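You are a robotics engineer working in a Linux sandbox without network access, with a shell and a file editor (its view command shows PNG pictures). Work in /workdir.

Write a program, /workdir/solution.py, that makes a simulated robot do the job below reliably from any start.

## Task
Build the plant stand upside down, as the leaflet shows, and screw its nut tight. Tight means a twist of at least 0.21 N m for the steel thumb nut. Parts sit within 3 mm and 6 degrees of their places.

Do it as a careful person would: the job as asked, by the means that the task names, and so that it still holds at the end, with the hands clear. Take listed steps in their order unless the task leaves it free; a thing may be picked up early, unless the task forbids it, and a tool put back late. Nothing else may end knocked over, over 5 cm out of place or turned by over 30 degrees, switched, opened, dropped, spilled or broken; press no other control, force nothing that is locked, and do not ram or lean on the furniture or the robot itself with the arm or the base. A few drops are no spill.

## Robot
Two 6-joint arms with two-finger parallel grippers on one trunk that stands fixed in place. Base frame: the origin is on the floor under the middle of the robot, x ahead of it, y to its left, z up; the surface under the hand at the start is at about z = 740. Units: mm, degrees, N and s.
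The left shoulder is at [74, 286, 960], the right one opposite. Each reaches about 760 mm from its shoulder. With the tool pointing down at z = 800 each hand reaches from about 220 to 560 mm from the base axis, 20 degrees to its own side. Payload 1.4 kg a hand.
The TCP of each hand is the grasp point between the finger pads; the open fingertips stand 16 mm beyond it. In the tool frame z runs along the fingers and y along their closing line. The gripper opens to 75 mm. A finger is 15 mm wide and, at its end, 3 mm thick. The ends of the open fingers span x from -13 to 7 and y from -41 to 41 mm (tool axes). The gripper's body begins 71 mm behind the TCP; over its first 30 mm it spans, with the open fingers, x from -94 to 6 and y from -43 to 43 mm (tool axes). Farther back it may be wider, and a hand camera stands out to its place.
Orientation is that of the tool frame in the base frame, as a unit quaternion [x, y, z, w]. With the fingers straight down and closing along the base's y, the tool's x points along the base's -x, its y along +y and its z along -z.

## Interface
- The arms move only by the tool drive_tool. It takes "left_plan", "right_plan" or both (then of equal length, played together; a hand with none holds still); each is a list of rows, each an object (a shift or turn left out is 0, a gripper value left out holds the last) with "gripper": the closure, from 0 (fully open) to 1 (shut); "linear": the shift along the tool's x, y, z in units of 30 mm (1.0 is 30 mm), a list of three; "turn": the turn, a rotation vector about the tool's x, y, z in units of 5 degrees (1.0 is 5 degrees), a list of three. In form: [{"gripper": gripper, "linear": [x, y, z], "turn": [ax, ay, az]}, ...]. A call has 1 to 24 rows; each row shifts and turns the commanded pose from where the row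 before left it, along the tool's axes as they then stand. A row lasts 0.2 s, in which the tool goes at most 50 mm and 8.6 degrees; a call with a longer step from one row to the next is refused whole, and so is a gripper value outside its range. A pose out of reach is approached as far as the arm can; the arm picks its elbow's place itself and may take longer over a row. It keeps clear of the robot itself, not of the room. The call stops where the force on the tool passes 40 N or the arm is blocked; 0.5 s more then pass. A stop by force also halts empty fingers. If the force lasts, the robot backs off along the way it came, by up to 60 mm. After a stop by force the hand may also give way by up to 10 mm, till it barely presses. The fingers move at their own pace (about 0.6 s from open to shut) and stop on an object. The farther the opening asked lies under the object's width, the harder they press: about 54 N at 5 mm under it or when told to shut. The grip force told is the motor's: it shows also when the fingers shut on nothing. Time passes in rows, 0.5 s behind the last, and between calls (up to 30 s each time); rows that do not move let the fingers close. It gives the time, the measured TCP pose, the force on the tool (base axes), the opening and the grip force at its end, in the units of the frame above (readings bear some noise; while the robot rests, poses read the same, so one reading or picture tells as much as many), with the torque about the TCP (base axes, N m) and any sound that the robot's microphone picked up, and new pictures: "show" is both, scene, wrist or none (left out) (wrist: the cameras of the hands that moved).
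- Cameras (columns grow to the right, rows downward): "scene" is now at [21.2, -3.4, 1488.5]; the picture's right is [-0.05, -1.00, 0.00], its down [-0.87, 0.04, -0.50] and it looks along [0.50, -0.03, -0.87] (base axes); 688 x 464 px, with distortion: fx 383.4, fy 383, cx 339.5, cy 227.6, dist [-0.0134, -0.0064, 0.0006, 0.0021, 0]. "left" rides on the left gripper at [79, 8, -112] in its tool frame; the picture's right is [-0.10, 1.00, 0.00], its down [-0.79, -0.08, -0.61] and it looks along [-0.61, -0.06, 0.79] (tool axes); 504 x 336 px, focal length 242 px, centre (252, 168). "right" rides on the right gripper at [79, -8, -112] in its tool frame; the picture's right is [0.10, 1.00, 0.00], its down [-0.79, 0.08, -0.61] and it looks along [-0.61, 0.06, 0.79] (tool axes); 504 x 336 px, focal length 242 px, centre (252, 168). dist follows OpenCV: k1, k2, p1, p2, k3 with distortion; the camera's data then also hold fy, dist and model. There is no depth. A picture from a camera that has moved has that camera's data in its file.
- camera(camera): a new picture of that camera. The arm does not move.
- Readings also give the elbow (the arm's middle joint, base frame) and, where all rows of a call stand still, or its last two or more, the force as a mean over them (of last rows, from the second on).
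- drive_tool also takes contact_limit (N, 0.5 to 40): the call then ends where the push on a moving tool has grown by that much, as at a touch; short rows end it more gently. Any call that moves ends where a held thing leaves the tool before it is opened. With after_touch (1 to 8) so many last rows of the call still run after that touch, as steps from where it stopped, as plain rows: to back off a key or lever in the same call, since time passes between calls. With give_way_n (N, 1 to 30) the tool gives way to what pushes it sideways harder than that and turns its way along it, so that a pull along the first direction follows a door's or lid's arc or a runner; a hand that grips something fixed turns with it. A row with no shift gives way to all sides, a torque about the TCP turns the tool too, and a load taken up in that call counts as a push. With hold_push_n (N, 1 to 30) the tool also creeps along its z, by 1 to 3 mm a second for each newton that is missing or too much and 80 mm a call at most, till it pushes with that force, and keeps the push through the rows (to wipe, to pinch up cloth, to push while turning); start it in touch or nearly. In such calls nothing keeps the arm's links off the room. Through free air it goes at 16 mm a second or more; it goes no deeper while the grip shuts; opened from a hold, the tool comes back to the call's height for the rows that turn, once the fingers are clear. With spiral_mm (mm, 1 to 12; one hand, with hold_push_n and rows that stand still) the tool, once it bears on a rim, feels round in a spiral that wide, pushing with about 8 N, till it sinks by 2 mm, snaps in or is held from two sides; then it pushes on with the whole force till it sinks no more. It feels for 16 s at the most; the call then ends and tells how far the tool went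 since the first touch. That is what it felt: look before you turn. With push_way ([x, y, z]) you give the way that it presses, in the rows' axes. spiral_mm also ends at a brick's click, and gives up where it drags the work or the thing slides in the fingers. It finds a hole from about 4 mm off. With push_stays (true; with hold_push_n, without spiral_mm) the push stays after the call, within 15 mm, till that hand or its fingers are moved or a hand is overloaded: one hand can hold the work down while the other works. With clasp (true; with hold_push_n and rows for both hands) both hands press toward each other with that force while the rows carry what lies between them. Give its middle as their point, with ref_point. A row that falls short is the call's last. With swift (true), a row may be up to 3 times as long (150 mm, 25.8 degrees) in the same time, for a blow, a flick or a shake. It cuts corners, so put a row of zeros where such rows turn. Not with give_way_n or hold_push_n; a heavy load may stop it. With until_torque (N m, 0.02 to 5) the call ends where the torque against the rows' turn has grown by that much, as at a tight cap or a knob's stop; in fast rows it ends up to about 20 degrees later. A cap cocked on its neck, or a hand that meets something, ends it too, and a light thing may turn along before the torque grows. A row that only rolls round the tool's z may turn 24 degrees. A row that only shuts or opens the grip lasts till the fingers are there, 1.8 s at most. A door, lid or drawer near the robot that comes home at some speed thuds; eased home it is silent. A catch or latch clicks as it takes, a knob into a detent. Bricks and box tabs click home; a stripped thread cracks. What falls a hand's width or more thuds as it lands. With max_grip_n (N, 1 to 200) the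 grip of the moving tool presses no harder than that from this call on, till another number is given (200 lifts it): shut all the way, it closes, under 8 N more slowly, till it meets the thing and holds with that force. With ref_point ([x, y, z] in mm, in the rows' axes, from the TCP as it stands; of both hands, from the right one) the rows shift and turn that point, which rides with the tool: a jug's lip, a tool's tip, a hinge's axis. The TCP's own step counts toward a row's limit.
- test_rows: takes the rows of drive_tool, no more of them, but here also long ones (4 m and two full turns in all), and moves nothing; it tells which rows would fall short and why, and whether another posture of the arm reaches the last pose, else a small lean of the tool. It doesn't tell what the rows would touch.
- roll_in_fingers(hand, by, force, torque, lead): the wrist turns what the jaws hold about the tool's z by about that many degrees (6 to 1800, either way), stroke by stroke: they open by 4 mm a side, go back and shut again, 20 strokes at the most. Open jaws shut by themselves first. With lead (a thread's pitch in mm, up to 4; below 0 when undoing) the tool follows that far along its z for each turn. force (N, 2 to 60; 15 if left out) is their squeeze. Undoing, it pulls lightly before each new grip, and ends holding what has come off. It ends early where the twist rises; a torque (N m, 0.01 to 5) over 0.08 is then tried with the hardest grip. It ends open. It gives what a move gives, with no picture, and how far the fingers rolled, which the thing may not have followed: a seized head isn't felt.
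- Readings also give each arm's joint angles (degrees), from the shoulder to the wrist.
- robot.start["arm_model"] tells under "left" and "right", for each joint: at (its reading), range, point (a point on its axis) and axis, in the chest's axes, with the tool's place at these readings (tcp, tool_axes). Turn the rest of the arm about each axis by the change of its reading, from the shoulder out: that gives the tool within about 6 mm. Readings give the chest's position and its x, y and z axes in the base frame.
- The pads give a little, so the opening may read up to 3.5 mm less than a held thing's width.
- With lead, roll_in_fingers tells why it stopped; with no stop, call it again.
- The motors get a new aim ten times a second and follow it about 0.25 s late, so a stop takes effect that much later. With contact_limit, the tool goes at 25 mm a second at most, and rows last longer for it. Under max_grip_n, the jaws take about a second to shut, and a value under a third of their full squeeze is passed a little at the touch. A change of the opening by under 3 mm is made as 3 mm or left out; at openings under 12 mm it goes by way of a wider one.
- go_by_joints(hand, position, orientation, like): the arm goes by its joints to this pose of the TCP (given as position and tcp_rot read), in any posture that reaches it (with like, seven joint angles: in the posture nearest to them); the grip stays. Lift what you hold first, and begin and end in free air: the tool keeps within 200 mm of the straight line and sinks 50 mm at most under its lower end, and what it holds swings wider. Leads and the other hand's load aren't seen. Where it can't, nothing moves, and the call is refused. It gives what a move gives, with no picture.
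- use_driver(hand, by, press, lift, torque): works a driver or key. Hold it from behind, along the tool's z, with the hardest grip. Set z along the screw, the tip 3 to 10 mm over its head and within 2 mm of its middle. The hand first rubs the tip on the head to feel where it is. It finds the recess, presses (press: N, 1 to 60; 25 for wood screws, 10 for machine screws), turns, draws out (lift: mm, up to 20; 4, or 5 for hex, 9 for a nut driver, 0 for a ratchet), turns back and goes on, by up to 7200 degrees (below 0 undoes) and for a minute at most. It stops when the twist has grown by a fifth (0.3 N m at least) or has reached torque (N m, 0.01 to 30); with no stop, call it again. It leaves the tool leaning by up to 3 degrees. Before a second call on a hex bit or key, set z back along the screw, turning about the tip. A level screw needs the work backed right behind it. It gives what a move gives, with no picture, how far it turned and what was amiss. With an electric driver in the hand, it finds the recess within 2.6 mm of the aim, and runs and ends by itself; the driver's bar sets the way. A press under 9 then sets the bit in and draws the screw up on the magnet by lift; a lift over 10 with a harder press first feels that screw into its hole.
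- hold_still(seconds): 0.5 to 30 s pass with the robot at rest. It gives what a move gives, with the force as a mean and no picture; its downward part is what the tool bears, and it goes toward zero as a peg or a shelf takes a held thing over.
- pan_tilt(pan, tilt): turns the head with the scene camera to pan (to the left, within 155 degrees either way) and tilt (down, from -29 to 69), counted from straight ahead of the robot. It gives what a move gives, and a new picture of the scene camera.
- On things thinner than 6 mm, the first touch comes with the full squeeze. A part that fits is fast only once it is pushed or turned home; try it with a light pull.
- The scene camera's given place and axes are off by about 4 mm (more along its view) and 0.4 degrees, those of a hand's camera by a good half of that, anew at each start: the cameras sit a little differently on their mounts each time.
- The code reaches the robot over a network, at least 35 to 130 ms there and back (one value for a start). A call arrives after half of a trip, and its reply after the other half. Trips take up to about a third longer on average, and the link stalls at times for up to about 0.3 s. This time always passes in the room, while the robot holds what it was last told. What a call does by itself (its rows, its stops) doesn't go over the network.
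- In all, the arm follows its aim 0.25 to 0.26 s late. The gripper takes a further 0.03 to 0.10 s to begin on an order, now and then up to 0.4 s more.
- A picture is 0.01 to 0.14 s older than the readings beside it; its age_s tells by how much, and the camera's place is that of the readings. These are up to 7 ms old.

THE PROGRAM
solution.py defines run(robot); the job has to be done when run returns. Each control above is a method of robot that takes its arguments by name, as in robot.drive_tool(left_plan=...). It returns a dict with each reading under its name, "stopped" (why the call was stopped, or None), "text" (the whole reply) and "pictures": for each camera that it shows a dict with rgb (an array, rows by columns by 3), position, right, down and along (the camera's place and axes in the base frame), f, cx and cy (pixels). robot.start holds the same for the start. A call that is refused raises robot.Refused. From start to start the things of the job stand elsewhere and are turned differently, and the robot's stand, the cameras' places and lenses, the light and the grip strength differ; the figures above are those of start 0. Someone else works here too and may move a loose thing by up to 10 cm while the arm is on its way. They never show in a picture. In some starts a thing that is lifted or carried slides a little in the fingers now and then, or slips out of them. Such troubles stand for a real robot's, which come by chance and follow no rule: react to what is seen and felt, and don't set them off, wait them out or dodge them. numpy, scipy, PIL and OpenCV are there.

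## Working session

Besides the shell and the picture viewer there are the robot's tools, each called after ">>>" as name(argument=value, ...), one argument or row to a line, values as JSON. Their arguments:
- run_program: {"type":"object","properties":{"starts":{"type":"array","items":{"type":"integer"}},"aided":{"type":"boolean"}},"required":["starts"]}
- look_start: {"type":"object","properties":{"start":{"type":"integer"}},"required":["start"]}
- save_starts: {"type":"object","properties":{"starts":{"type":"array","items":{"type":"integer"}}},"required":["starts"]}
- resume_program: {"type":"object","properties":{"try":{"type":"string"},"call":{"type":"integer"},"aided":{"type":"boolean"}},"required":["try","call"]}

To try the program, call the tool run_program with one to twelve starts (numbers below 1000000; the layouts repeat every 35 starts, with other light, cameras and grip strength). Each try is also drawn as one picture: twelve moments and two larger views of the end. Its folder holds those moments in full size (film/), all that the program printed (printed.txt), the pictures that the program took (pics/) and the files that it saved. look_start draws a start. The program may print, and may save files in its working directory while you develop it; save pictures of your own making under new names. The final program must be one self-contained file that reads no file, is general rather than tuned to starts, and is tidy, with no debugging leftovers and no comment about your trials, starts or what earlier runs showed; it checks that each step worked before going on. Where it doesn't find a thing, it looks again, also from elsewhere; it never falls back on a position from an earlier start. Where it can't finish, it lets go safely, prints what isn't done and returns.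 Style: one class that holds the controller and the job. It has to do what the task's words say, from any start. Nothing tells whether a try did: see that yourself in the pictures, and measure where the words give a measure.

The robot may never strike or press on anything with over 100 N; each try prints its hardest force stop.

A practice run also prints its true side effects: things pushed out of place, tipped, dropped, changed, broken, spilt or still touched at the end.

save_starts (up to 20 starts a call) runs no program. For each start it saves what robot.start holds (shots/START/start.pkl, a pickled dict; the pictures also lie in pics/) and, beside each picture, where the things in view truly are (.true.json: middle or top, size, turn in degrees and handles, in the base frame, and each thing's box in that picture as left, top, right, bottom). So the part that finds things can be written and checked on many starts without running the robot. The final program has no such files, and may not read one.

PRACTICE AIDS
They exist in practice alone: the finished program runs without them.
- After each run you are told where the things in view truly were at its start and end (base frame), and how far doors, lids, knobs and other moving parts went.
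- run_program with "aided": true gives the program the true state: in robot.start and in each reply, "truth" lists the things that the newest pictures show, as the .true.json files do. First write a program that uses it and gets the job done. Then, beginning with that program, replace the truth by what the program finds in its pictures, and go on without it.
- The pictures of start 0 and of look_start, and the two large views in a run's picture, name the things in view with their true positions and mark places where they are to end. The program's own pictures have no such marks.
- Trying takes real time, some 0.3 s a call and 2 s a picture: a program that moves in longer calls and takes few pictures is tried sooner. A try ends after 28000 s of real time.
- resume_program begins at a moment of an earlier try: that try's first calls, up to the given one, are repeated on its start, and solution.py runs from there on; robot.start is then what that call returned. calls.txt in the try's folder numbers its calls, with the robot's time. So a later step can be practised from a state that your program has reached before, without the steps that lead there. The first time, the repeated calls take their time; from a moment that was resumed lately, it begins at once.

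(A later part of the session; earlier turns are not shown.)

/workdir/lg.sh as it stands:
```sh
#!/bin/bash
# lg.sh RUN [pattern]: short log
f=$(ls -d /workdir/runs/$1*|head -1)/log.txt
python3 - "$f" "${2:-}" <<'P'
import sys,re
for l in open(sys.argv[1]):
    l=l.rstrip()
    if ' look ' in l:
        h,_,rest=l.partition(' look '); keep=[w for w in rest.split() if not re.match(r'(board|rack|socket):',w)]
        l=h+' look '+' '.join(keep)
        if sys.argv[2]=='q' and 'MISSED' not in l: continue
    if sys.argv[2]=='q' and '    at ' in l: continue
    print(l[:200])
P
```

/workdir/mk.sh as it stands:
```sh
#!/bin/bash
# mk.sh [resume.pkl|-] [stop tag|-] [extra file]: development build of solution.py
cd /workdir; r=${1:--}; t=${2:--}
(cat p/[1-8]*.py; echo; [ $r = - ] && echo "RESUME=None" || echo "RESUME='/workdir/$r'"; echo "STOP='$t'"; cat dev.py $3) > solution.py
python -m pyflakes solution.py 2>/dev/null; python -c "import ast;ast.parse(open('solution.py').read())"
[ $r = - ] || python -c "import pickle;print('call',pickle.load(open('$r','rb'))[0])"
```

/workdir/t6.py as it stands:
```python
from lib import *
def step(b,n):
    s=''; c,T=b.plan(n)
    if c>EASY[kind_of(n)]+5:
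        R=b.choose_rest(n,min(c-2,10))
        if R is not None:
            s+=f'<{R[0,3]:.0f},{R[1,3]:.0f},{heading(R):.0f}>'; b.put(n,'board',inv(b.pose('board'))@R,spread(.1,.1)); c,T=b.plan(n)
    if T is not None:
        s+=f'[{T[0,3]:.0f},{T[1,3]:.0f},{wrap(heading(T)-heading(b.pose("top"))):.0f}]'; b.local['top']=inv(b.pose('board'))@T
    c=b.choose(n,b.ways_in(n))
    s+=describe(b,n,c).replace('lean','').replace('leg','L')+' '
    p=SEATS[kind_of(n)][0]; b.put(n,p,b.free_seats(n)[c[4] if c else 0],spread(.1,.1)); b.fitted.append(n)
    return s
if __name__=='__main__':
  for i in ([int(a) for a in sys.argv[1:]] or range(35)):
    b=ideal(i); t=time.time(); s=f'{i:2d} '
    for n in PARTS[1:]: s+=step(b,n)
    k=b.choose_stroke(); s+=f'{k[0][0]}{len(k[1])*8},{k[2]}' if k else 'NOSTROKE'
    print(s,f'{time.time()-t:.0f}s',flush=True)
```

```bash
sleep 200; cd /workdir; pgrep -f t6.py | wc -l; cat /tmp/t6a.txt /tmp/t6b.txt | sort -n | cut -c1-215
```

```text
0
 0 [445,-10,-15]cleat:2.6l,30,x5 pillar:0.2l,40 L1:1.4r,30 [365,-10,0]L2:0.8r,26 [365,-50,-45]L3:0.7r,18 [355,-20,-90]L4:0.7r,18 plate:1.0l,20 nut:0.6l,15 l168,15 8s
 1 [488,-153,-30]cleat:2.1r,45,x37 pillar:0.7l,65 L1:0.9r,26 L2:1.0r,26 [417,-104,-45]L3:0.7r,18 [417,-104,-90]L4:0.7r,18 plate:1.6l,40 nut:1.3l,35 r168,15 9s
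 2 [388,19,30]cleat:1.4l,30,x5 pillar:0.0l,35 L1:0.9r,30 L2:1.2r,30 [368,-11,45]L3:0.9r,18 [368,-11,75]L4:0.9r,18 plate:0.8l,20 nut:0.6l,15 l168,15 5s
 3 [308,-13,-45]cleat:1.4l,30,x5 pillar:0.0l,35 L1:0.7r,18 L2:0.7r,18 L3:1.2r,18 [308,-13,75]L4:0.7r,18 plate:1.2l,30 nut:0.3l,0 l168,15 7s
 4 [315,70,-30]cleat:2.3l,5,x-13 pillar:0.3l,45 L1:0.9r,26 [315,70,45]L2:0.9r,26 [285,50,60]L3:0.8r,18 [285,50,90]L4:0.8r,18 plate:1.2l,25 nut:0.0l,0 l168,15 8s
 5 cleat:2.9l,45,x-37 pillar:0.2l,45 [375,30,0]L1:1.0r,30 L2:1.0r,30 [375,30,-90]L3:1.7r,22 [375,30,-90]L4:1.7r,22 plate:1.2l,25 nut:0.6l,15 l168,15 5s
 6 cleat:2.3l,30,x-41 pillar:0.2l,45 [318,41,0]L1:0.8r,26 L2:0.8r,26 [318,41,-60]L3:1.0r,18 [318,41,-90]L4:0.9r,18 plate:0.1l,0 nut:0.1l,0 l168,15 5s
 7 [410,-57,-75]cleat:1.9l,30,x-5 pillar:0.2l,45 L1:0.8r,26 L2:0.8r,26 [410,-57,45]L3:0.9r,18 [410,-57,90]L4:0.9r,18 plate:1.2l,30 nut:1.0l,30 r168,15 7s
 8 cleat:2.2l,45,x-37 pillar:0.4l,55 [365,-10,0]L1:0.8r,26 L2:0.8r,26 [365,-10,-75]L3:0.9r,18 [365,-10,-90]L4:0.8r,18 plate:0.8l,20 nut:0.7l,20 l168,15 5s
 9 [400,30,-15]cleat:2.8l,5,x-13 pillar:0.0l,35 L1:1.2r,30 L2:1.4r,30 [381,0,-75]L3:1.3r,18 [381,0,-90]L4:1.2r,18 plate:1.4l,30 nut:0.6l,15 l168,15 5s
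10 [496,-29,-30]cleat:2.4r,40,x48 pillar:0.3l,50 [397,-6,0]L1:0.8r,26 L2:1.0r,26 [376,-35,-30]L3:0.8r,18 [376,-35,-90]L4:0.8r,18 plate:1.3l,30 nut:0.8l,20 r168,15 6s
11 cleat:2.5l,45,x37 pillar:0.7l,65 L1:1.2r,30 L2:1.5r,30 [357,-16,60]L3:0.8r,18 [357,-16,90]L4:0.7r,18 plate:0.7l,15 nut:0.6l,15 l168,15 5s
12 [395,20,-15]cleat:2.4l,20,x9 pillar:0.5l,60 L1:1.0r,30 L2:1.2r,30 [375,-10,-60]L3:1.0r,18 [375,-10,-90]L4:0.9r,18 plate:1.5l,35 nut:0.6l,15 l168,15 4s
13 [418,-24,-15]cleat:1.7l,30,x-5 pillar:0.1l,40 L1:0.9r,26 L2:1.0r,26 [388,-44,-60]L3:0.8r,18 [388,-44,-90]L4:0.8r,18 plate:1.4l,30 nut:0.9l,25 r168,15 5s
14 cleat:2.1l,45,x37 pillar:1.4l,85 L1:0.7r,18 L2:0.7r,18 L3:0.8r,18 [349,-56,-75]L4:0.7r,18 plate:0.2r,0 nut:0.7l,20 r168,15 5s
15 cleat:2.0l,30,x-41 pillar:0.0l,35 L1:1.2l,30 [307,59,0]L2:0.8r,26 [287,29,-45]L3:0.7r,18 [287,29,-90]L4:0.7r,18 plate:0.0l,0 nut:0.0l,0 l168,15 5s
16 [346,9,-45]cleat:1.4l,30,x5 pillar:0.0l,35 L1:0.8r,26 L2:0.8r,26 [346,9,-45]L3:0.9r,18 [346,9,-90]L4:0.8r,18 plate:1.0r,25 nut:0.4l,10 l168,15 7s
17 cleat:2.6l,45,x37 pillar:0.3l,50 [396,23,15]L1:1.0r,30 L2:1.3r,30 [377,-8,60]L3:1.1r,18 [377,-8,90]L4:1.0r,18 plate:1.0l,25 nut:0.6l,15 l168,15 5s
18 cleat:2.6l,30,x5 pillar:0.1l,40 [358,33,0]L1:0.9r,26 L2:0.9r,26 [329,12,-60]L3:0.8r,18 [329,12,-90]L4:0.7r,18 plate:1.1l,25 nut:0.3l,0 l168,15 5s
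19 cleat:2.9l,30,x-41 pillar:1.0l,85 [396,10,0]L1:1.0r,30 L2:1.0r,30 [377,-20,60]L3:0.9r,18 [377,-20,90]L4:0.8r,18 plate:0.8l,20 nut:0.7l,20 l168,15 5s
20 cleat:2.7l,35,x-60 [319,-38,-30]pillar:1.9l,80 L1:0.7r,18 L2:0.7r,18 L3:1.0r,18 [319,-38,75]L4:0.7r,18 plate:0.8l,20 nut:0.5l,15 l168,15 6s
21 cleat:1.5l,30,x5 pillar:0.0l,35 L1:0.7r,18 L2:0.7r,18 L3:0.7r,18 [305,-43,-90]L4:0.7r,18 plate:0.6l,15 nut:0.5l,10 l168,15 5s
22 cleat:3.0l,45,x-37 pillar:0.3l,50 [395,20,15]L1:1.0r,30 L2:1.2r,30 [375,-10,60]L3:1.0r,18 [375,-10,90]L4:0.9r,18 plate:1.3l,30 nut:0.6l,15 l168,15 5s
23 [489,-105,30]cleat:2.1l,45,x-37 pillar:0.5l,60 L1:1.1r,30 [410,-63,-15]L2:0.8r,26 [410,-63,45]L3:0.9r,18 [410,-63,90]L4:0.8r,18 plate:1.7l,40 nut:1.0l,30 r168,15 8s
24 cleat:2.7l,30,x-41 pillar:0.0l,35 [315,30,0]L1:0.8r,26 L2:0.8r,26 [315,30,-60]L3:0.8r,18 [315,30,-90]L4:0.8r,18 plate:0.1l,0 nut:0.1l,0 l168,15 6s
25 cleat:3.0l,45,x37 pillar:0.4l,50 [397,3,0]L1:0.9r,26 L2:1.0r,26 [378,-28,60]L3:0.8r,18 [378,-28,90]L4:0.8r,18 plate:1.3l,30 nut:0.7l,20 r168,15 5s
26 [352,45,30]cleat:1.6l,30,x5 pillar:0.0l,35 L1:0.9r,26 L2:1.0r,26 [351,6,45]L3:0.9r,18 [351,6,90]L4:0.8r,18 plate:1.1l,25 nut:0.9l,25 l168,15 5s
27 cleat:2.1l,45,x-37 pillar:0.6l,65 L1:0.7r,18 L2:0.7r,18 [303,-47,30]L3:0.7r,18 [303,-47,-75]L4:0.7r,18 plate:0.9r,20 nut:0.5l,15 l168,15 5s
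28 [346,-3,45]cleat:4.0l,5,x49 pillar:0.0l,35 L1:0.8r,26 L2:0.8r,26 [346,-3,45]L3:0.8r,18 [346,-3,90]L4:0.7r,18 plate:1.1l,25 nut:0.4l,10 l168,15 7s
29 cleat:2.1l,45,x37 pillar:0.6l,65 L1:1.3l,30 L2:1.5r,30 [314,45,75]L3:1.0r,18 [314,45,90]L4:0.9r,18 plate:0.6l,0 nut:0.0l,0 l168,15 4s
30 cleat:2.5r,30,x5 pillar:0.0r,35 L1:0.8r,26 L2:0.8r,26 [313,-40,45]L3:0.7r,18 [313,-40,90]L4:0.7r,18 plate:0.6l,10 nut:0.5l,15 l168,15 6s
31 [365,-10,-30]cleat:1.5l,30,x5 pillar:0.0l,35 L1:0.8r,26 L2:0.8r,26 [365,-10,-45]L3:0.9r,18 [365,-10,-90]L4:0.8r,18 plate:1.0l,20 nut:0.6l,15 l168,15 7s
32 cleat:2.4r,5,x13 pillar:0.0r,35 L1:1.3r,14 L2:0.9r,18 L3:0.8r,18 [362,-134,-15]L4:0.7r,18 plate:0.0r,0 nut:0.2r,0 r168,15 7s
33 [395,0,-15]cleat:1.6l,30,x-5 pillar:0.0l,35 L1:0.9r,26 L2:1.0r,26 [395,0,-75]L3:1.6r,22 [375,-10,-75]L4:0.9r,18 plate:1.3l,30 nut:0.6l,15 l168,15 5s
34 [395,20,-15]cleat:1.4l,30,x-5 pillar:0.0l,35 L1:1.0r,30 L2:1.2r,30 [375,-10,-60]L3:1.0r,18 [375,-10,-90]L4:0.9r,18 plate:1.5l,35 nut:0.6l,15 l168,15 5s
```

```bash
cd /workdir; ./mk.sh; rm -rf p_035; cp -r p p_035
```

```text
(no output)
```

>>> run_program(
  starts=[141,99,100,103,104,172,132,128,108,112,105,117],
)

```text
start 141: the program ran to its end; ended at 950 s after 741 calls; force stops 0; side effects: none; picture: runs/035_start141/film.png
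truly, at the start (base frame, mm): round stand top middle [527.0, -132.0, 839.0], turned -89.0 degrees; maple cleat middle [362.0, -39.0, 761.0], turned -89.0 degrees; turned pillar middle [495.0, 291.0, 803.0], turned 13.0 degrees; curved walnut leg middle [514.0, -302.0, 810.0], turned 1.0 degrees; curved walnut leg middle [515.0, -358.0, 810.0], turned 1.0 degrees; curved walnut leg middle [515.0, -414.0, 810.0], turned 1.0 degrees; curved walnut leg middle [516.0, -470.0, 810.0], turned 1.0 degrees; brass leg plate middle [588.0, 37.0, 758.0], turned -110.0 degrees; steel thumb nut middle [467.0, 123.0, 760.0], turned -59.0 degrees; leg holder middle [490.0, -387.0, 768.0], turned -89.0 degrees; pillar holder middle [563.0, 158.0, 763.0], turned -89.0 degrees
truly, at the end (base frame, mm): round stand top middle [409.0, -109.0, 839.0], turned 76.0 degrees; maple cleat middle [409.0, -109.0, 777.0], turned 75.0 degrees; turned pillar middle [409.0, -109.0, 833.0], turned 163.0 degrees; curved walnut leg middle [391.0, -171.0, 904.0], turned -107.0 degrees; curved walnut leg middle [347.0, -90.0, 904.0], turned 163.0 degrees; curved walnut leg middle [471.0, -127.0, 904.0], turned -17.0 degrees; curved walnut leg middle [427.0, -47.0, 904.0], turned 73.0 degrees; brass leg plate middle [408.0, -109.0, 903.0], turned -131.0 degrees; steel thumb nut middle [409.0, -109.0, 917.0], turned -144.0 degrees; leg holder middle [490.0, -386.0, 768.0], turned -89.0 degrees
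The stand is built, and its nut took a twist of 0.47 N m.
fitted ['cleat', 'pillar', 'leg1', 'leg2', 'leg3', 'leg4', 'plate', 'nut'] real 1285s cpu 82s

start 99: the program ran to its end; ended at 908 s after 624 calls; force stops 0; side effects: none; picture: runs/035_start99/film.png
truly, at the start (base frame, mm): round stand top middle [350.0, 92.0, 839.0], turned 94.0 degrees; maple cleat middle [393.0, 286.0, 761.0], turned 113.0 degrees; turned pillar middle [472.0, 477.0, 769.0], turned -169.0 degrees; curved walnut leg middle [442.0, -100.0, 810.0], turned -2.0 degrees; curved walnut leg middle [440.0, -156.0, 810.0], turned -2.0 degrees; curved walnut leg middle [438.0, -212.0, 810.0], turned -2.0 degrees; curved walnut leg middle [436.0, -268.0, 810.0], turned -2.0 degrees; brass leg plate middle [542.0, 131.0, 758.0], turned 14.0 degrees; steel thumb nut middle [310.0, 435.0, 760.0], turned -61.0 degrees; plant stand board middle [425.0, 70.0, 746.0], turned -92.0 degrees; pillar holder middle [516.0, 357.0, 763.0], turned -92.0 degrees; leg holder middle [414.0, -183.0, 768.0], turned -92.0 degrees; plant stand leaflet middle [729.0, 177.0, 873.0], turned -92.0 degrees
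truly, at the end (base frame, mm): round stand top middle [332.0, 42.0, 839.0], turned -176.0 degrees; maple cleat middle [333.0, 43.0, 777.0], turned -176.0 degrees; turned pillar middle [333.0, 43.0, 833.0], turned -178.0 degrees; curved walnut leg middle [268.0, 40.0, 904.0], turned -178.0 degrees; curved walnut leg middle [335.0, -22.0, 904.0], turned -88.0 degrees; curved walnut leg middle [397.0, 45.0, 904.0], turned 2.0 degrees; curved walnut leg middle [330.0, 107.0, 904.0], turned 92.0 degrees; brass leg plate middle [333.0, 42.0, 903.0], turned -36.0 degrees; steel thumb nut middle [332.0, 42.0, 917.0], turned -39.0 degrees; pillar holder middle [516.0, 357.0, 763.0], turned -92.0 degrees; leg holder middle [414.0, -184.0, 768.0], turned -92.0 degrees
The stand is built, and its nut took a twist of 0.38 N m.
fitted ['cleat', 'pillar', 'leg1', 'leg2', 'leg3', 'leg4', 'plate', 'nut'] real 1233s cpu 87s

start 100: the program ran to its end; ended at 833 s after 592 calls; force stops 0; side effects: none; picture: runs/035_start100/film.png
truly, at the start (base frame, mm): round stand top middle [426.0, -68.0, 839.0], turned -83.0 degrees; maple cleat middle [294.0, -88.0, 761.0], turned -87.0 degrees; turned pillar middle [285.0, 135.0, 815.0], turned 71.0 degrees; curved walnut leg middle [417.0, -265.0, 810.0], turned 3.0 degrees; curved walnut leg middle [420.0, -321.0, 810.0], turned 3.0 degrees; curved walnut leg middle [422.0, -377.0, 810.0], turned 3.0 degrees; curved walnut leg middle [425.0, -433.0, 810.0], turned 3.0 degrees; brass leg plate middle [448.0, 77.0, 758.0], turned -87.0 degrees; steel thumb nut middle [289.0, 242.0, 760.0], turned -53.0 degrees; leg holder middle [396.0, -350.0, 768.0], turned -87.0 degrees; plant stand board middle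 [386.0, -96.0, 746.0], turned -87.0 degrees; pillar holder middle [453.0, 197.0, 763.0], turned -87.0 degrees; plant stand leaflet middle [694.0, -49.0, 873.0], turned -92.0 degrees
truly, at the end (base frame, mm): round stand top middle [320.0, -28.0, 839.0], turned 21.0 degrees; maple cleat middle [320.0, -28.0, 777.0], turned -159.0 degrees; turned pillar middle [320.0, -28.0, 833.0], turned 109.0 degrees; curved walnut leg middle [299.0, 33.0, 904.0], turned 109.0 degrees; curved walnut leg middle [259.0, -49.0, 904.0], turned -161.0 degrees; curved walnut leg middle [381.0, -7.0, 904.0], turned 19.0 degrees; curved walnut leg middle [342.0, -89.0, 904.0], turned -71.0 degrees; brass leg plate middle [320.0, -28.0, 903.0], turned 80.0 degrees; steel thumb nut middle [320.0, -28.0, 917.0], turned -47.0 degrees; leg holder middle [396.0, -350.0, 768.0], turned -88.0 degrees; pillar holder middle [453.0, 197.0, 763.0], turned -88.0 degrees
The stand is built, and its nut took a twist of 0.36 N m.
fitted ['cleat', 'pillar', 'leg1', 'leg2', 'leg3', 'leg4', 'plate', 'nut'] real 1157s cpu 75s

start 103: the program ran to its end; ended at 886 s after 615 calls; force stops 0; side effects: none; picture: runs/035_start103/film.png
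truly, at the start (base frame, mm): round stand top middle [525.0, 30.0, 839.0], turned -90.0 degrees; maple cleat middle [370.0, 181.0, 761.0], turned -78.0 degrees; turned pillar middle [371.0, 398.0, 815.0], turned -111.0 degrees; curved walnut leg middle [509.0, -140.0, 810.0], turned 0.0 degrees; curved walnut leg middle [509.0, -196.0, 810.0], turned 0.0 degrees; curved walnut leg middle [509.0, -252.0, 810.0], turned 0.0 degrees; curved walnut leg middle [509.0, -308.0, 810.0], turned 0.0 degrees; brass leg plate middle [608.0, 200.0, 758.0], turned -142.0 degrees; steel thumb nut middle [359.0, 310.0, 760.0], turned -38.0 degrees; plant stand board middle [485.0, 30.0, 746.0], turned -90.0 degrees; leg holder middle [484.0, -224.0, 768.0], turned -90.0 degrees; pillar holder middle [565.0, 320.0, 763.0], turned -90.0 degrees
truly, at the end (base frame, mm): round stand top middle [379.0, 1.0, 839.0], turned 104.0 degrees; maple cleat middle [379.0, 2.0, 777.0], turned 104.0 degrees; turned pillar middle [379.0, 2.0, 833.0], turned 12.0 degrees; curved walnut leg middle [392.0, -61.0, 904.0], turned -78.0 degrees; curved walnut leg middle [316.0, -11.0, 904.0], turned -168.0 degrees; curved walnut leg middle [442.0, 15.0, 904.0], turned 12.0 degrees; curved walnut leg middle [366.0, 65.0, 904.0], turned 102.0 degrees; brass leg plate middle [379.0, 2.0, 903.0], turned 139.0 degrees; steel thumb nut middle [379.0, 1.0, 917.0], turned 114.0 degrees; leg holder middle [484.0, -224.0, 768.0], turned -90.0 degrees
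The stand is built, and its nut took a twist of 0.43 N m.
fitted ['cleat', 'pillar', 'leg1', 'leg2', 'leg3', 'leg4', 'plate', 'nut'] real 1243s cpu 91s

start 104: the program ran to its end; ended at 888 s after 623 calls; force stops 0; side effects: none; picture: runs/035_start104/film.png
truly, at the start (base frame, mm): round stand top middle [525.0, 30.0, 839.0], turned -90.0 degrees; maple cleat middle [478.0, 237.0, 761.0], turned 83.0 degrees; turned pillar middle [498.0, 380.0, 815.0], turned -101.0 degrees; curved walnut leg middle [509.0, -140.0, 810.0], turned 0.0 degrees; curved walnut leg middle [509.0, -196.0, 810.0], turned 0.0 degrees; curved walnut leg middle [509.0, -252.0, 810.0], turned 0.0 degrees; curved walnut leg middle [509.0, -308.0, 810.0], turned 0.0 degrees; brass leg plate middle [635.0, 172.0, 758.0], turned -8.0 degrees; steel thumb nut middle [364.0, 315.0, 760.0], turned -10.0 degrees; plant stand board middle [485.0, 30.0, 746.0], turned -90.0 degrees; leg holder middle [484.0, -224.0, 768.0], turned -90.0 degrees; pillar holder middle [565.0, 320.0, 763.0], turned -90.0 degrees
truly, at the end (base frame, mm): round stand top middle [386.0, -3.0, 839.0], turned 98.0 degrees; maple cleat middle [386.0, -3.0, 777.0], turned 97.0 degrees; turned pillar middle [386.0, -3.0, 833.0], turned 95.0 degrees; curved walnut leg middle [392.0, -67.0, 904.0], turned -85.0 degrees; curved walnut leg middle [322.0, -8.0, 904.0], turned -175.0 degrees; curved walnut leg middle [451.0, 3.0, 904.0], turned 5.0 degrees; curved walnut leg middle [381.0, 62.0, 904.0], turned 95.0 degrees; brass leg plate middle [386.0, -3.0, 903.0], turned -94.0 degrees; steel thumb nut middle [386.0, -3.0, 917.0], turned 173.0 degrees; leg holder middle [484.0,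 -224.0, 768.0], turned -90.0 degrees
The stand is built, and its nut took a twist of 0.41 N m.
fitted ['cleat', 'pillar', 'leg1', 'leg2', 'leg3', 'leg4', 'plate', 'nut'] real 1199s cpu 83s

start 172: the program ran to its end; ended at 895 s after 655 calls; force stops 0; side effects: none; picture: runs/035_start172/film.png
truly, at the start (base frame, mm): round stand top middle [272.0, -401.0, 839.0], turned -136.0 degrees; maple cleat middle [204.0, -226.0, 761.0], turned -41.0 degrees; turned pillar middle [434.0, -11.0, 815.0], turned 86.0 degrees; curved walnut leg middle [138.0, -507.0, 810.0], turned -46.0 degrees; curved walnut leg middle [98.0, -545.0, 810.0], turned -46.0 degrees; curved walnut leg middle [57.0, -584.0, 810.0], turned -46.0 degrees; curved walnut leg middle [17.0, -623.0, 810.0], turned -46.0 degrees; brass leg plate middle [446.0, -320.0, 758.0], turned -25.0 degrees; steel thumb nut middle [507.0, -96.0, 760.0], turned -68.0 degrees; leg holder middle [60.0, -546.0, 768.0], turned -136.0 degrees; plant stand board middle [245.0, -372.0, 746.0], turned -136.0 degrees; pillar holder middle [510.0, -230.0, 763.0], turned -136.0 degrees; plant stand leaflet middle [474.0, -568.0, 873.0], turned -134.0 degrees
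truly, at the end (base frame, mm): round stand top middle [360.0, -123.0, 839.0], turned -165.0 degrees; maple cleat middle [359.0, -123.0, 777.0], turned -165.0 degrees; turned pillar middle [359.0, -123.0, 833.0], turned 12.0 degrees; curved walnut leg middle [373.0, -186.0, 904.0], turned -78.0 degrees; curved walnut leg middle [422.0, -109.0, 904.0], turned 12.0 degrees; curved walnut leg middle [296.0, -137.0, 904.0], turned -168.0 degrees; curved walnut leg middle [345.0, -60.0, 904.0], turned 102.0 degrees; brass leg plate middle [359.0, -123.0, 903.0], turned -172.0 degrees; steel thumb nut middle [360.0, -123.0, 917.0], turned 4.0 degrees; leg holder middle [60.0, -546.0, 768.0], turned -136.0 degrees; plant stand board middle [245.0, -372.0, 746.0], turned -136.0 degrees; plant stand leaflet middle [474.0, -568.0, 873.0], turned -134.0 degrees
The stand is built, and its nut took a twist of 0.35 N m.
fitted ['cleat', 'pillar', 'leg1', 'leg2', 'leg3', 'leg4', 'plate', 'nut'] real 1237s cpu 79s

start 132: the program ran to its end; ended at 921 s after 680 calls; force stops 0; side effects: none; picture: runs/035_start132/film.png
truly, at the start (base frame, mm): round stand top middle [303.0, -47.0, 839.0], turned -83.0 degrees; maple cleat middle [327.0, 193.0, 761.0], turned -89.0 degrees; turned pillar middle [278.0, 436.0, 763.0], turned -64.0 degrees; curved walnut leg middle [418.0, -196.0, 810.0], turned 1.0 degrees; curved walnut leg middle [419.0, -252.0, 810.0], turned 1.0 degrees; curved walnut leg middle [419.0, -308.0, 810.0], turned 1.0 degrees; curved walnut leg middle [420.0, -364.0, 810.0], turned 1.0 degrees; brass leg plate middle [512.0, -50.0, 758.0], turned -159.0 degrees; steel thumb nut middle [258.0, 291.0, 760.0], turned 129.0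 degrees; plant stand board middle [391.0, -26.0, 746.0], turned -89.0 degrees; leg holder middle [394.0, -280.0, 768.0], turned -89.0 degrees; pillar holder middle [466.0, 265.0, 763.0], turned -89.0 degrees; plant stand leaflet middle [693.0, -49.0, 873.0], turned -89.0 degrees
truly, at the end (base frame, mm): round stand top middle [309.0, -40.0, 839.0], turned -134.0 degrees; maple cleat middle [309.0, -40.0, 777.0], turned -135.0 degrees; turned pillar middle [309.0, -40.0, 833.0], turned 134.0 degrees; curved walnut leg middle [354.0, -86.0, 904.0], turned -46.0 degrees; curved walnut leg middle [355.0, 5.0, 904.0], turned 44.0 degrees; curved walnut leg middle [262.0, -85.0, 904.0], turned -136.0 degrees; curved walnut leg middle [264.0, 7.0, 904.0], turned 134.0 degrees; brass leg plate middle [309.0, -39.0, 903.0], turned -158.0 degrees; steel thumb nut middle [309.0, -40.0, 917.0], turned 43.0 degrees; leg holder middle [394.0, -280.0, 768.0], turned -89.0 degrees; pillar holder middle [466.0, 265.0, 763.0], turned -89.0 degrees
The stand is built, and its nut took a twist of 0.36 N m.
fitted ['cleat', 'pillar', 'leg1', 'leg2', 'leg3', 'leg4', 'plate', 'nut'] real 1284s cpu 100s

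start 128: the program ran to its end; ended at 1006 s after 761 calls; force stops 0; side effects: none; picture: runs/035_start128/film.png
truly, at the start (base frame, mm): round stand top middle [530.0, -76.0, 839.0], turned -91.0 degrees; maple cleat middle [371.0, 20.0, 761.0], turned -58.0 degrees; turned pillar middle [452.0, 351.0, 803.0], turned 30.0 degrees; curved walnut leg middle [510.0, -245.0, 810.0], turned -1.0 degrees; curved walnut leg middle [509.0, -301.0, 810.0], turned -1.0 degrees; curved walnut leg middle [508.0, -357.0, 810.0], turned -1.0 degrees; curved walnut leg middle [507.0, -413.0, 810.0], turned -1.0 degrees; brass leg plate middle [625.0, 75.0, 758.0], turned -116.0 degrees; steel thumb nut middle [375.0, 204.0, 760.0], turned -162.0 degrees; leg holder middle [483.0, -329.0, 768.0], turned -91.0 degrees; pillar holder middle [576.0, 213.0, 763.0], turned -91.0 degrees; plant stand board middle [490.0, -75.0, 746.0], turned -91.0 degrees
truly, at the end (base frame, mm): round stand top middle [397.0, -55.0, 839.0], turned 35.0 degrees; maple cleat middle [397.0, -56.0, 777.0], turned 35.0 degrees; turned pillar middle [397.0, -56.0, 833.0], turned 33.0 degrees; curved walnut leg middle [362.0, -2.0, 904.0], turned 123.0 degrees; curved walnut leg middle [343.0, -91.0, 904.0], turned -147.0 degrees; curved walnut leg middle [452.0, -21.0, 904.0], turned 33.0 degrees; curved walnut leg middle [432.0, -110.0, 904.0], turned -57.0 degrees; brass leg plate middle [397.0, -55.0, 903.0], turned -167.0 degrees; steel thumb nut middle [397.0, -55.0, 917.0], turned 123.0 degrees; leg holder middle [483.0, -329.0, 768.0], turned -91.0 degrees
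The stand is built, and its nut took a twist of 0.34 N m.
fitted ['cleat', 'pillar', 'leg1', 'leg2', 'leg3', 'leg4', 'plate', 'nut'] real 1337s cpu 98s

start 108: the program ran to its end; ended at 579 s after 138 calls; force stops 0; side effects: none; picture: runs/035_start108/film.png
truly, at the start (base frame, mm): round stand top middle [308.0, -13.0, 839.0], turned 109.0 degrees; maple cleat middle [234.0, 193.0, 761.0], turned 6.0 degrees; turned pillar middle [424.0, 371.0, 815.0], turned 72.0 degrees; curved walnut leg middle [417.0, -175.0, 810.0], turned 3.0 degrees; curved walnut leg middle [421.0, -231.0, 810.0], turned 3.0 degrees; curved walnut leg middle [424.0, -287.0, 810.0], turned 3.0 degrees; curved walnut leg middle [427.0, -343.0, 810.0], turned 3.0 degrees; brass leg plate middle [521.0, 17.0, 758.0], turned 66.0 degrees; steel thumb nut middle [269.0, 338.0, 760.0], turned -119.0 degrees; plant stand board middle [383.0, -7.0, 746.0], turned -87.0 degrees; pillar holder middle [446.0, 287.0, 763.0], turned -87.0 degrees; leg holder middle [397.0, -261.0, 768.0], turned -87.0 degrees; plant stand leaflet middle [695.0, -27.0, 873.0], turned -89.0 degrees
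truly, at the end (base frame, mm): round stand top middle [309.0, -13.0, 839.0], turned 64.0 degrees; maple cleat middle [309.0, -14.0, 777.0], turned 64.0 degrees; turned pillar middle [572.0, 438.0, 763.0], turned 161.0 degrees; curved walnut leg middle [417.0, -175.0, 810.0], turned 3.0 degrees; curved walnut leg middle [421.0, -231.0, 810.0], turned 3.0 degrees; curved walnut leg middle [424.0, -287.0, 810.0], turned 3.0 degrees; curved walnut leg middle [427.0, -343.0, 810.0], turned 3.0 degrees; brass leg plate middle [521.0, 17.0, 758.0], turned 66.0 degrees; steel thumb nut middle [269.0, 338.0, 760.0], turned -119.0 degrees; leg holder middle [397.0, -261.0, 768.0], turned -87.0 degrees; pillar holder middle [446.0, 287.0, 763.0], turned -87.0 degrees
Stopped: the pillar does not go into its place. Not fitted: pillar, leg1, leg2, leg3, leg4, plate, nut. The nut is not tight.
fitted ['cleat'] real 782s cpu 327s

start 112: the program ran to its end; ended at 1007 s after 758 calls; force stops 0; side effects: none; picture: runs/035_start112/film.png
truly, at the start (base frame, mm): round stand top middle [529.0, -15.0, 839.0], turned -89.0 degrees; maple cleat middle [353.0, 108.0, 761.0], turned -96.0 degrees; turned pillar middle [376.0, 335.0, 815.0], turned 36.0 degrees; curved walnut leg middle [517.0, -186.0, 810.0], turned 1.0 degrees; curved walnut leg middle [518.0, -242.0, 810.0], turned 1.0 degrees; curved walnut leg middle [519.0, -298.0, 810.0], turned 1.0 degrees; curved walnut leg middle [520.0, -354.0, 810.0], turned 1.0 degrees; brass leg plate middle [537.0, 134.0, 758.0], turned -21.0 degrees; steel thumb nut middle [355.0, 242.0, 760.0], turned 82.0 degrees; plant stand board middle [489.0, -16.0, 746.0], turned -89.0 degrees; leg holder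 middle [493.0, -270.0, 768.0], turned -89.0 degrees; pillar holder middle [564.0, 275.0, 763.0], turned -89.0 degrees
truly, at the end (base frame, mm): round stand top middle [386.0, -37.0, 839.0], turned 111.0 degrees; maple cleat middle [386.0, -37.0, 777.0], turned 111.0 degrees; turned pillar middle [386.0, -37.0, 833.0], turned -160.0 degrees; curved walnut leg middle [408.0, -98.0, 904.0], turned -70.0 degrees; curved walnut leg middle [326.0, -59.0, 904.0], turned -160.0 degrees; curved walnut leg middle [447.0, -15.0, 904.0], turned 20.0 degrees; curved walnut leg middle [364.0, 24.0, 904.0], turned 110.0 degrees; brass leg plate middle [386.0, -37.0, 903.0], turned -70.0 degrees; steel thumb nut middle [386.0, -37.0, 917.0], turned 14.0 degrees; leg holder middle [493.0, -270.0, 768.0], turned -89.0 degrees
The stand is built, and its nut took a twist of 0.38 N m.
fitted ['cleat', 'pillar', 'leg1', 'leg2', 'leg3', 'leg4', 'plate', 'nut'] real 1331s cpu 90s

start 105: the program ran to its end; ended at 857 s after 593 calls; force stops 0; side effects: none; picture: runs/035_start105/film.png
truly, at the start (base frame, mm): round stand top middle [475.0, -70.0, 839.0], turned -90.0 degrees; maple cleat middle [290.0, -24.0, 761.0], turned -125.0 degrees; turned pillar middle [392.0, 184.0, 815.0], turned 80.0 degrees; curved walnut leg middle [459.0, -240.0, 810.0], turned 0.0 degrees; curved walnut leg middle [459.0, -296.0, 810.0], turned 0.0 degrees; curved walnut leg middle [459.0, -352.0, 810.0], turned 0.0 degrees; curved walnut leg middle [459.0, -408.0, 810.0], turned 0.0 degrees; brass leg plate middle [538.0, 86.0, 758.0], turned -5.0 degrees; steel thumb nut middle [360.0, 305.0, 760.0], turned -73.0 degrees; leg holder middle [434.0, -324.0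, 768.0], turned -90.0 degrees; plant stand board middle [435.0, -70.0, 746.0], turned -90.0 degrees; pillar holder middle [515.0, 220.0, 763.0], turned -90.0 degrees
truly, at the end (base frame, mm): round stand top middle [368.0, -13.0, 839.0], turned -143.0 degrees; maple cleat middle [368.0, -14.0, 777.0], turned -143.0 degrees; turned pillar middle [368.0, -13.0, 833.0], turned 36.0 degrees; curved walnut leg middle [407.0, -65.0, 904.0], turned -54.0 degrees; curved walnut leg middle [420.0, 25.0, 904.0], turned 36.0 degrees; curved walnut leg middle [316.0, -52.0, 904.0], turned -144.0 degrees; curved walnut leg middle [330.0, 38.0, 904.0], turned 126.0 degrees; brass leg plate middle [368.0, -13.0, 903.0], turned -33.0 degrees; steel thumb nut middle [368.0, -13.0, 917.0], turned 141.0 degrees; leg holder middle [434.0, -324.0, 768.0], turned -90.0 degrees; pillar holder middle [515.0, 220.0, 763.0], turned -90.0 degrees
The stand is built, and its nut took a twist of 0.35 N m.
fitted ['cleat', 'pillar', 'leg1', 'leg2', 'leg3', 'leg4', 'plate', 'nut'] real 1163s cpu 84s

start 117: the program ran to its end; ended at 440 s after 169 calls; force stops 0; side effects: none; picture: runs/035_start117/film.png
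truly, at the start (base frame, mm): round stand top middle [525.0, 30.0, 839.0], turned -90.0 degrees; maple cleat middle [359.0, 234.0, 761.0], turned -1.0 degrees; turned pillar middle [585.0, 200.0, 775.0], turned 87.0 degrees; curved walnut leg middle [509.0, -140.0, 810.0], turned 0.0 degrees; curved walnut leg middle [509.0, -196.0, 810.0], turned 0.0 degrees; curved walnut leg middle [509.0, -252.0, 810.0], turned 0.0 degrees; curved walnut leg middle [509.0, -308.0, 810.0], turned 0.0 degrees; brass leg plate middle [630.0, 193.0, 758.0], turned 66.0 degrees; steel thumb nut middle [502.0, 418.0, 760.0], turned 40.0 degrees; plant stand board middle [485.0, 30.0, 746.0], turned -90.0 degrees; pillar holder middle [565.0, 320.0, 763.0], turned -90.0 degrees; leg holder middle [484.0, -224.0, 768.0], turned -90.0 degrees
truly, at the end (base frame, mm): round stand top middle [399.0, 17.0, 839.0], turned -104.0 degrees; maple cleat middle [399.0, 17.0, 777.0], turned 75.0 degrees; turned pillar middle [585.0, 200.0, 775.0], turned 87.0 degrees; curved walnut leg middle [509.0, -140.0, 810.0], turned 0.0 degrees; curved walnut leg middle [509.0, -196.0, 810.0], turned 0.0 degrees; curved walnut leg middle [509.0, -252.0, 810.0], turned 0.0 degrees; curved walnut leg middle [509.0, -308.0, 810.0], turned 0.0 degrees; brass leg plate middle [630.0, 193.0, 758.0], turned 66.0 degrees; steel thumb nut middle [502.0, 418.0, 760.0], turned 40.0 degrees; leg holder middle [484.0, -224.0, 768.0], turned -90.0 degrees
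Stopped: the pillar does not go into its place. Not fitted: pillar, leg1, leg2, leg3, leg4, plate, nut. The nut is not tight.
fitted ['cleat'] real 563s cpu 184s
```

```bash
cd /workdir; for r in 108 117; do ./lg.sh 035_start$r | grep -v "   at " | sed -n '/cleat_done/,$p' | cut -c1-170 | head -24; echo ====; done; grep "leant\|blocked\|left the tool\|Traceback" runs/035_*/log.txt | cut -c1-200; grep -n "pillar\|plate" runs/033_start82/log.txt | grep "take\|move\|find\|locate" | head -14 | cut -c1-140
```

```text
[67 118s] MARK cleat_done
[72 129s] look left doubt 0.7
[72 129s] find pillar True [424.6 374.7 752.3] yaw 72 tilt 0 pillar:0.91/368/0
[72 129s] locate pillar True
[72 129s] take pillar left lean 35 [  0.    4.8 102.6]
[74 136s] look left doubt 0.5 pillar:0.87/384/1 plate:0.80/57/4
[76 137s] look left doubt 0.4 pillar:0.86/473/1 plate:0.82/57/1
[78 140s]  took True gap 47.6 [ 0.7  0.   0.8 -0.  -0.2  0. ]
[80 142s] look left doubt 0.5 pillar:0.87/462/1 plate:0.80/58/1
[80 142s] MARK pillar_held
   [81] drive_tool: stopped in row 4 (left hand): the held thing left the tool; the commanded pose is now the measured one
[81 144s] TRAVEL FAILED left [ 305.2   -8.2 1054.4]
[83 147s] look scene top:0.72/200/3 cleat:0.90/113/0 pillar:0.25/152/4 WIDE-pillar:0.25/150/2 leg1:0.81/71/0 leg2:0.74/69/0 leg3:0.74/70/0 leg4:0.72/68/0 plate:0.91/58/0 
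[83 147s] find pillar True [505.6 455.3 770.2] yaw 74 tilt 89 pillar:0.78/119/0
[86 153s] look left doubt 0.8
[86 153s] find pillar True [512.9 462.2 759.1] yaw 72 tilt 86 pillar:0.77/347/0
[89 161s] look left doubt 0.6 top:0.74/81/0 cleat:0.79/35/1
[89 161s] find pillar True [512.3 462.2 759.3] yaw 72 tilt 87 pillar:0.85/342/0
[89 161s] locate pillar True
[91 184s] look left doubt 0.7
[91 184s] find pillar True [512.5 462.2 759.4] yaw 72 tilt 87 pillar:0.76/340/0
[93 190s] look left doubt 1.9
[93 190s] find pillar True [513.2 462.  760. ] yaw 72 tilt 86 pillar:0.82/373/0
[93 190s] locate pillar True
====
[109 172s] MARK cleat_done
[114 182s] look left doubt 0.5 plate:0.77/105/1
[114 182s] find pillar True [590.  265.5 771.6] yaw -90 tilt 86 pillar:0.85/301/0
[116 188s] look left doubt 0.4 top:0.85/24/8 plate:0.88/45/1
[116 188s] find pillar True [590.3 265.8 771. ] yaw -90 tilt 86 pillar:0.83/372/0
[116 188s] locate pillar True
[118 201s] look left doubt 0.5 plate:0.79/94/0
[118 201s] find pillar True [590.1 265.8 771.2] yaw -93 tilt 86 pillar:0.86/330/0
[120 208s] look left doubt 0.4 top:0.69/143/1 cleat:0.92/74/7 leg1:0.73/48/1 leg2:0.84/25/0 leg3:0.88/20/0 leg4:0.81/17/0 plate:0.81/83/1
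[120 208s] find pillar True [590.  266.2 771.7] yaw -92 tilt 87 pillar:0.82/357/0
[120 208s] locate pillar True
[122 220s] look left doubt 0.4 top:0.40/66/1 WIDE-top:0.62/63/1 plate:0.74/127/1
[122 220s] find pillar True [590.2 266.  771.3] yaw -95 tilt 87 pillar:0.85/297/0
[124 227s] look left doubt 0.5 plate:0.80/46/1 nut:0.76/28/0
[124 227s] find pillar True [589.9 265.6 771.7] yaw -93 tilt 86 pillar:0.82/426/0
[124 227s] locate pillar True
[126 238s] look left doubt 0.4 plate:0.80/46/1 nut:0.77/30/0
[126 238s] find pillar True [589.8 265.5 771.8] yaw -93 tilt 86 pillar:0.83/426/0
[128 245s] look left doubt 0.4 top:0.63/60/0 plate:0.74/129/0
[128 245s] find pillar True [590.2 266.  771.4] yaw -91 tilt 86 pillar:0.85/300/0
[128 245s] locate pillar True
[130 256s] look left doubt 0.4 top:0.61/62/0 plate:0.74/126/0
[130 256s] find pillar True [590.3 266.  771.2] yaw -92 tilt 86 pillar:0.84/298/0
[132 262s] look left doubt 0.6 plate:0.85/29/0
====
runs/035_start108/log.txt:   [81] drive_tool: stopped in row 4 (left hand): the held thing left the tool; the commanded pose is now the measured one
runs/035_start132/log.txt:   [424] drive_tool: stopped in row 6 (left hand): the held thing left the tool; the commanded pose is now the measured one
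5:[3 7s] find pillar True [593.  262.  768.1] yaw -91 tilt 85 pillar:0.76/130/0
6:[3 7s] find plate True [642.9 194.3 752.1] yaw 0 tilt 26 plate:0.66/28/0
61:[87 144s] find pillar True [586.8 265.7 771.2] yaw -91 tilt 86 pillar:0.87/338/0
63:[90 152s] find pillar True [586.4 265.6 771.9] yaw -89 tilt 87 pillar:0.85/326/0
64:[90 152s] locate pillar True
67:[94 163s] find plate True [641.8 193.4 752.3] yaw -1 tilt 20 plate:0.52/54/1 WIDE-plate:0.52/57/2
69:[96 167s] find plate True [630.1 195.1 753.2] yaw -1 tilt 0 plate:0.84/100/0
70:[96 167s] locate plate True
71:[96 167s] move part pillar [586.5 265.3 771.8] -> [416.  161.7 770.9] [0.  1.  0.1]
72:[96 167s] take pillar left lean 110 [ -4.8   0.  102.5]
81:[120 209s] find pillar True [413.8 162.4 771.4] yaw 89 tilt 86 pillar:0.82/332/0
83:[122 215s] find pillar True [413.7 162.5 771.9] yaw 91 tilt 87 pillar:0.85/362/0
84:[122 215s] locate pillar True
85:[122 215s] take pillar left lean 45 [ -4.9   0.  101.7]
```

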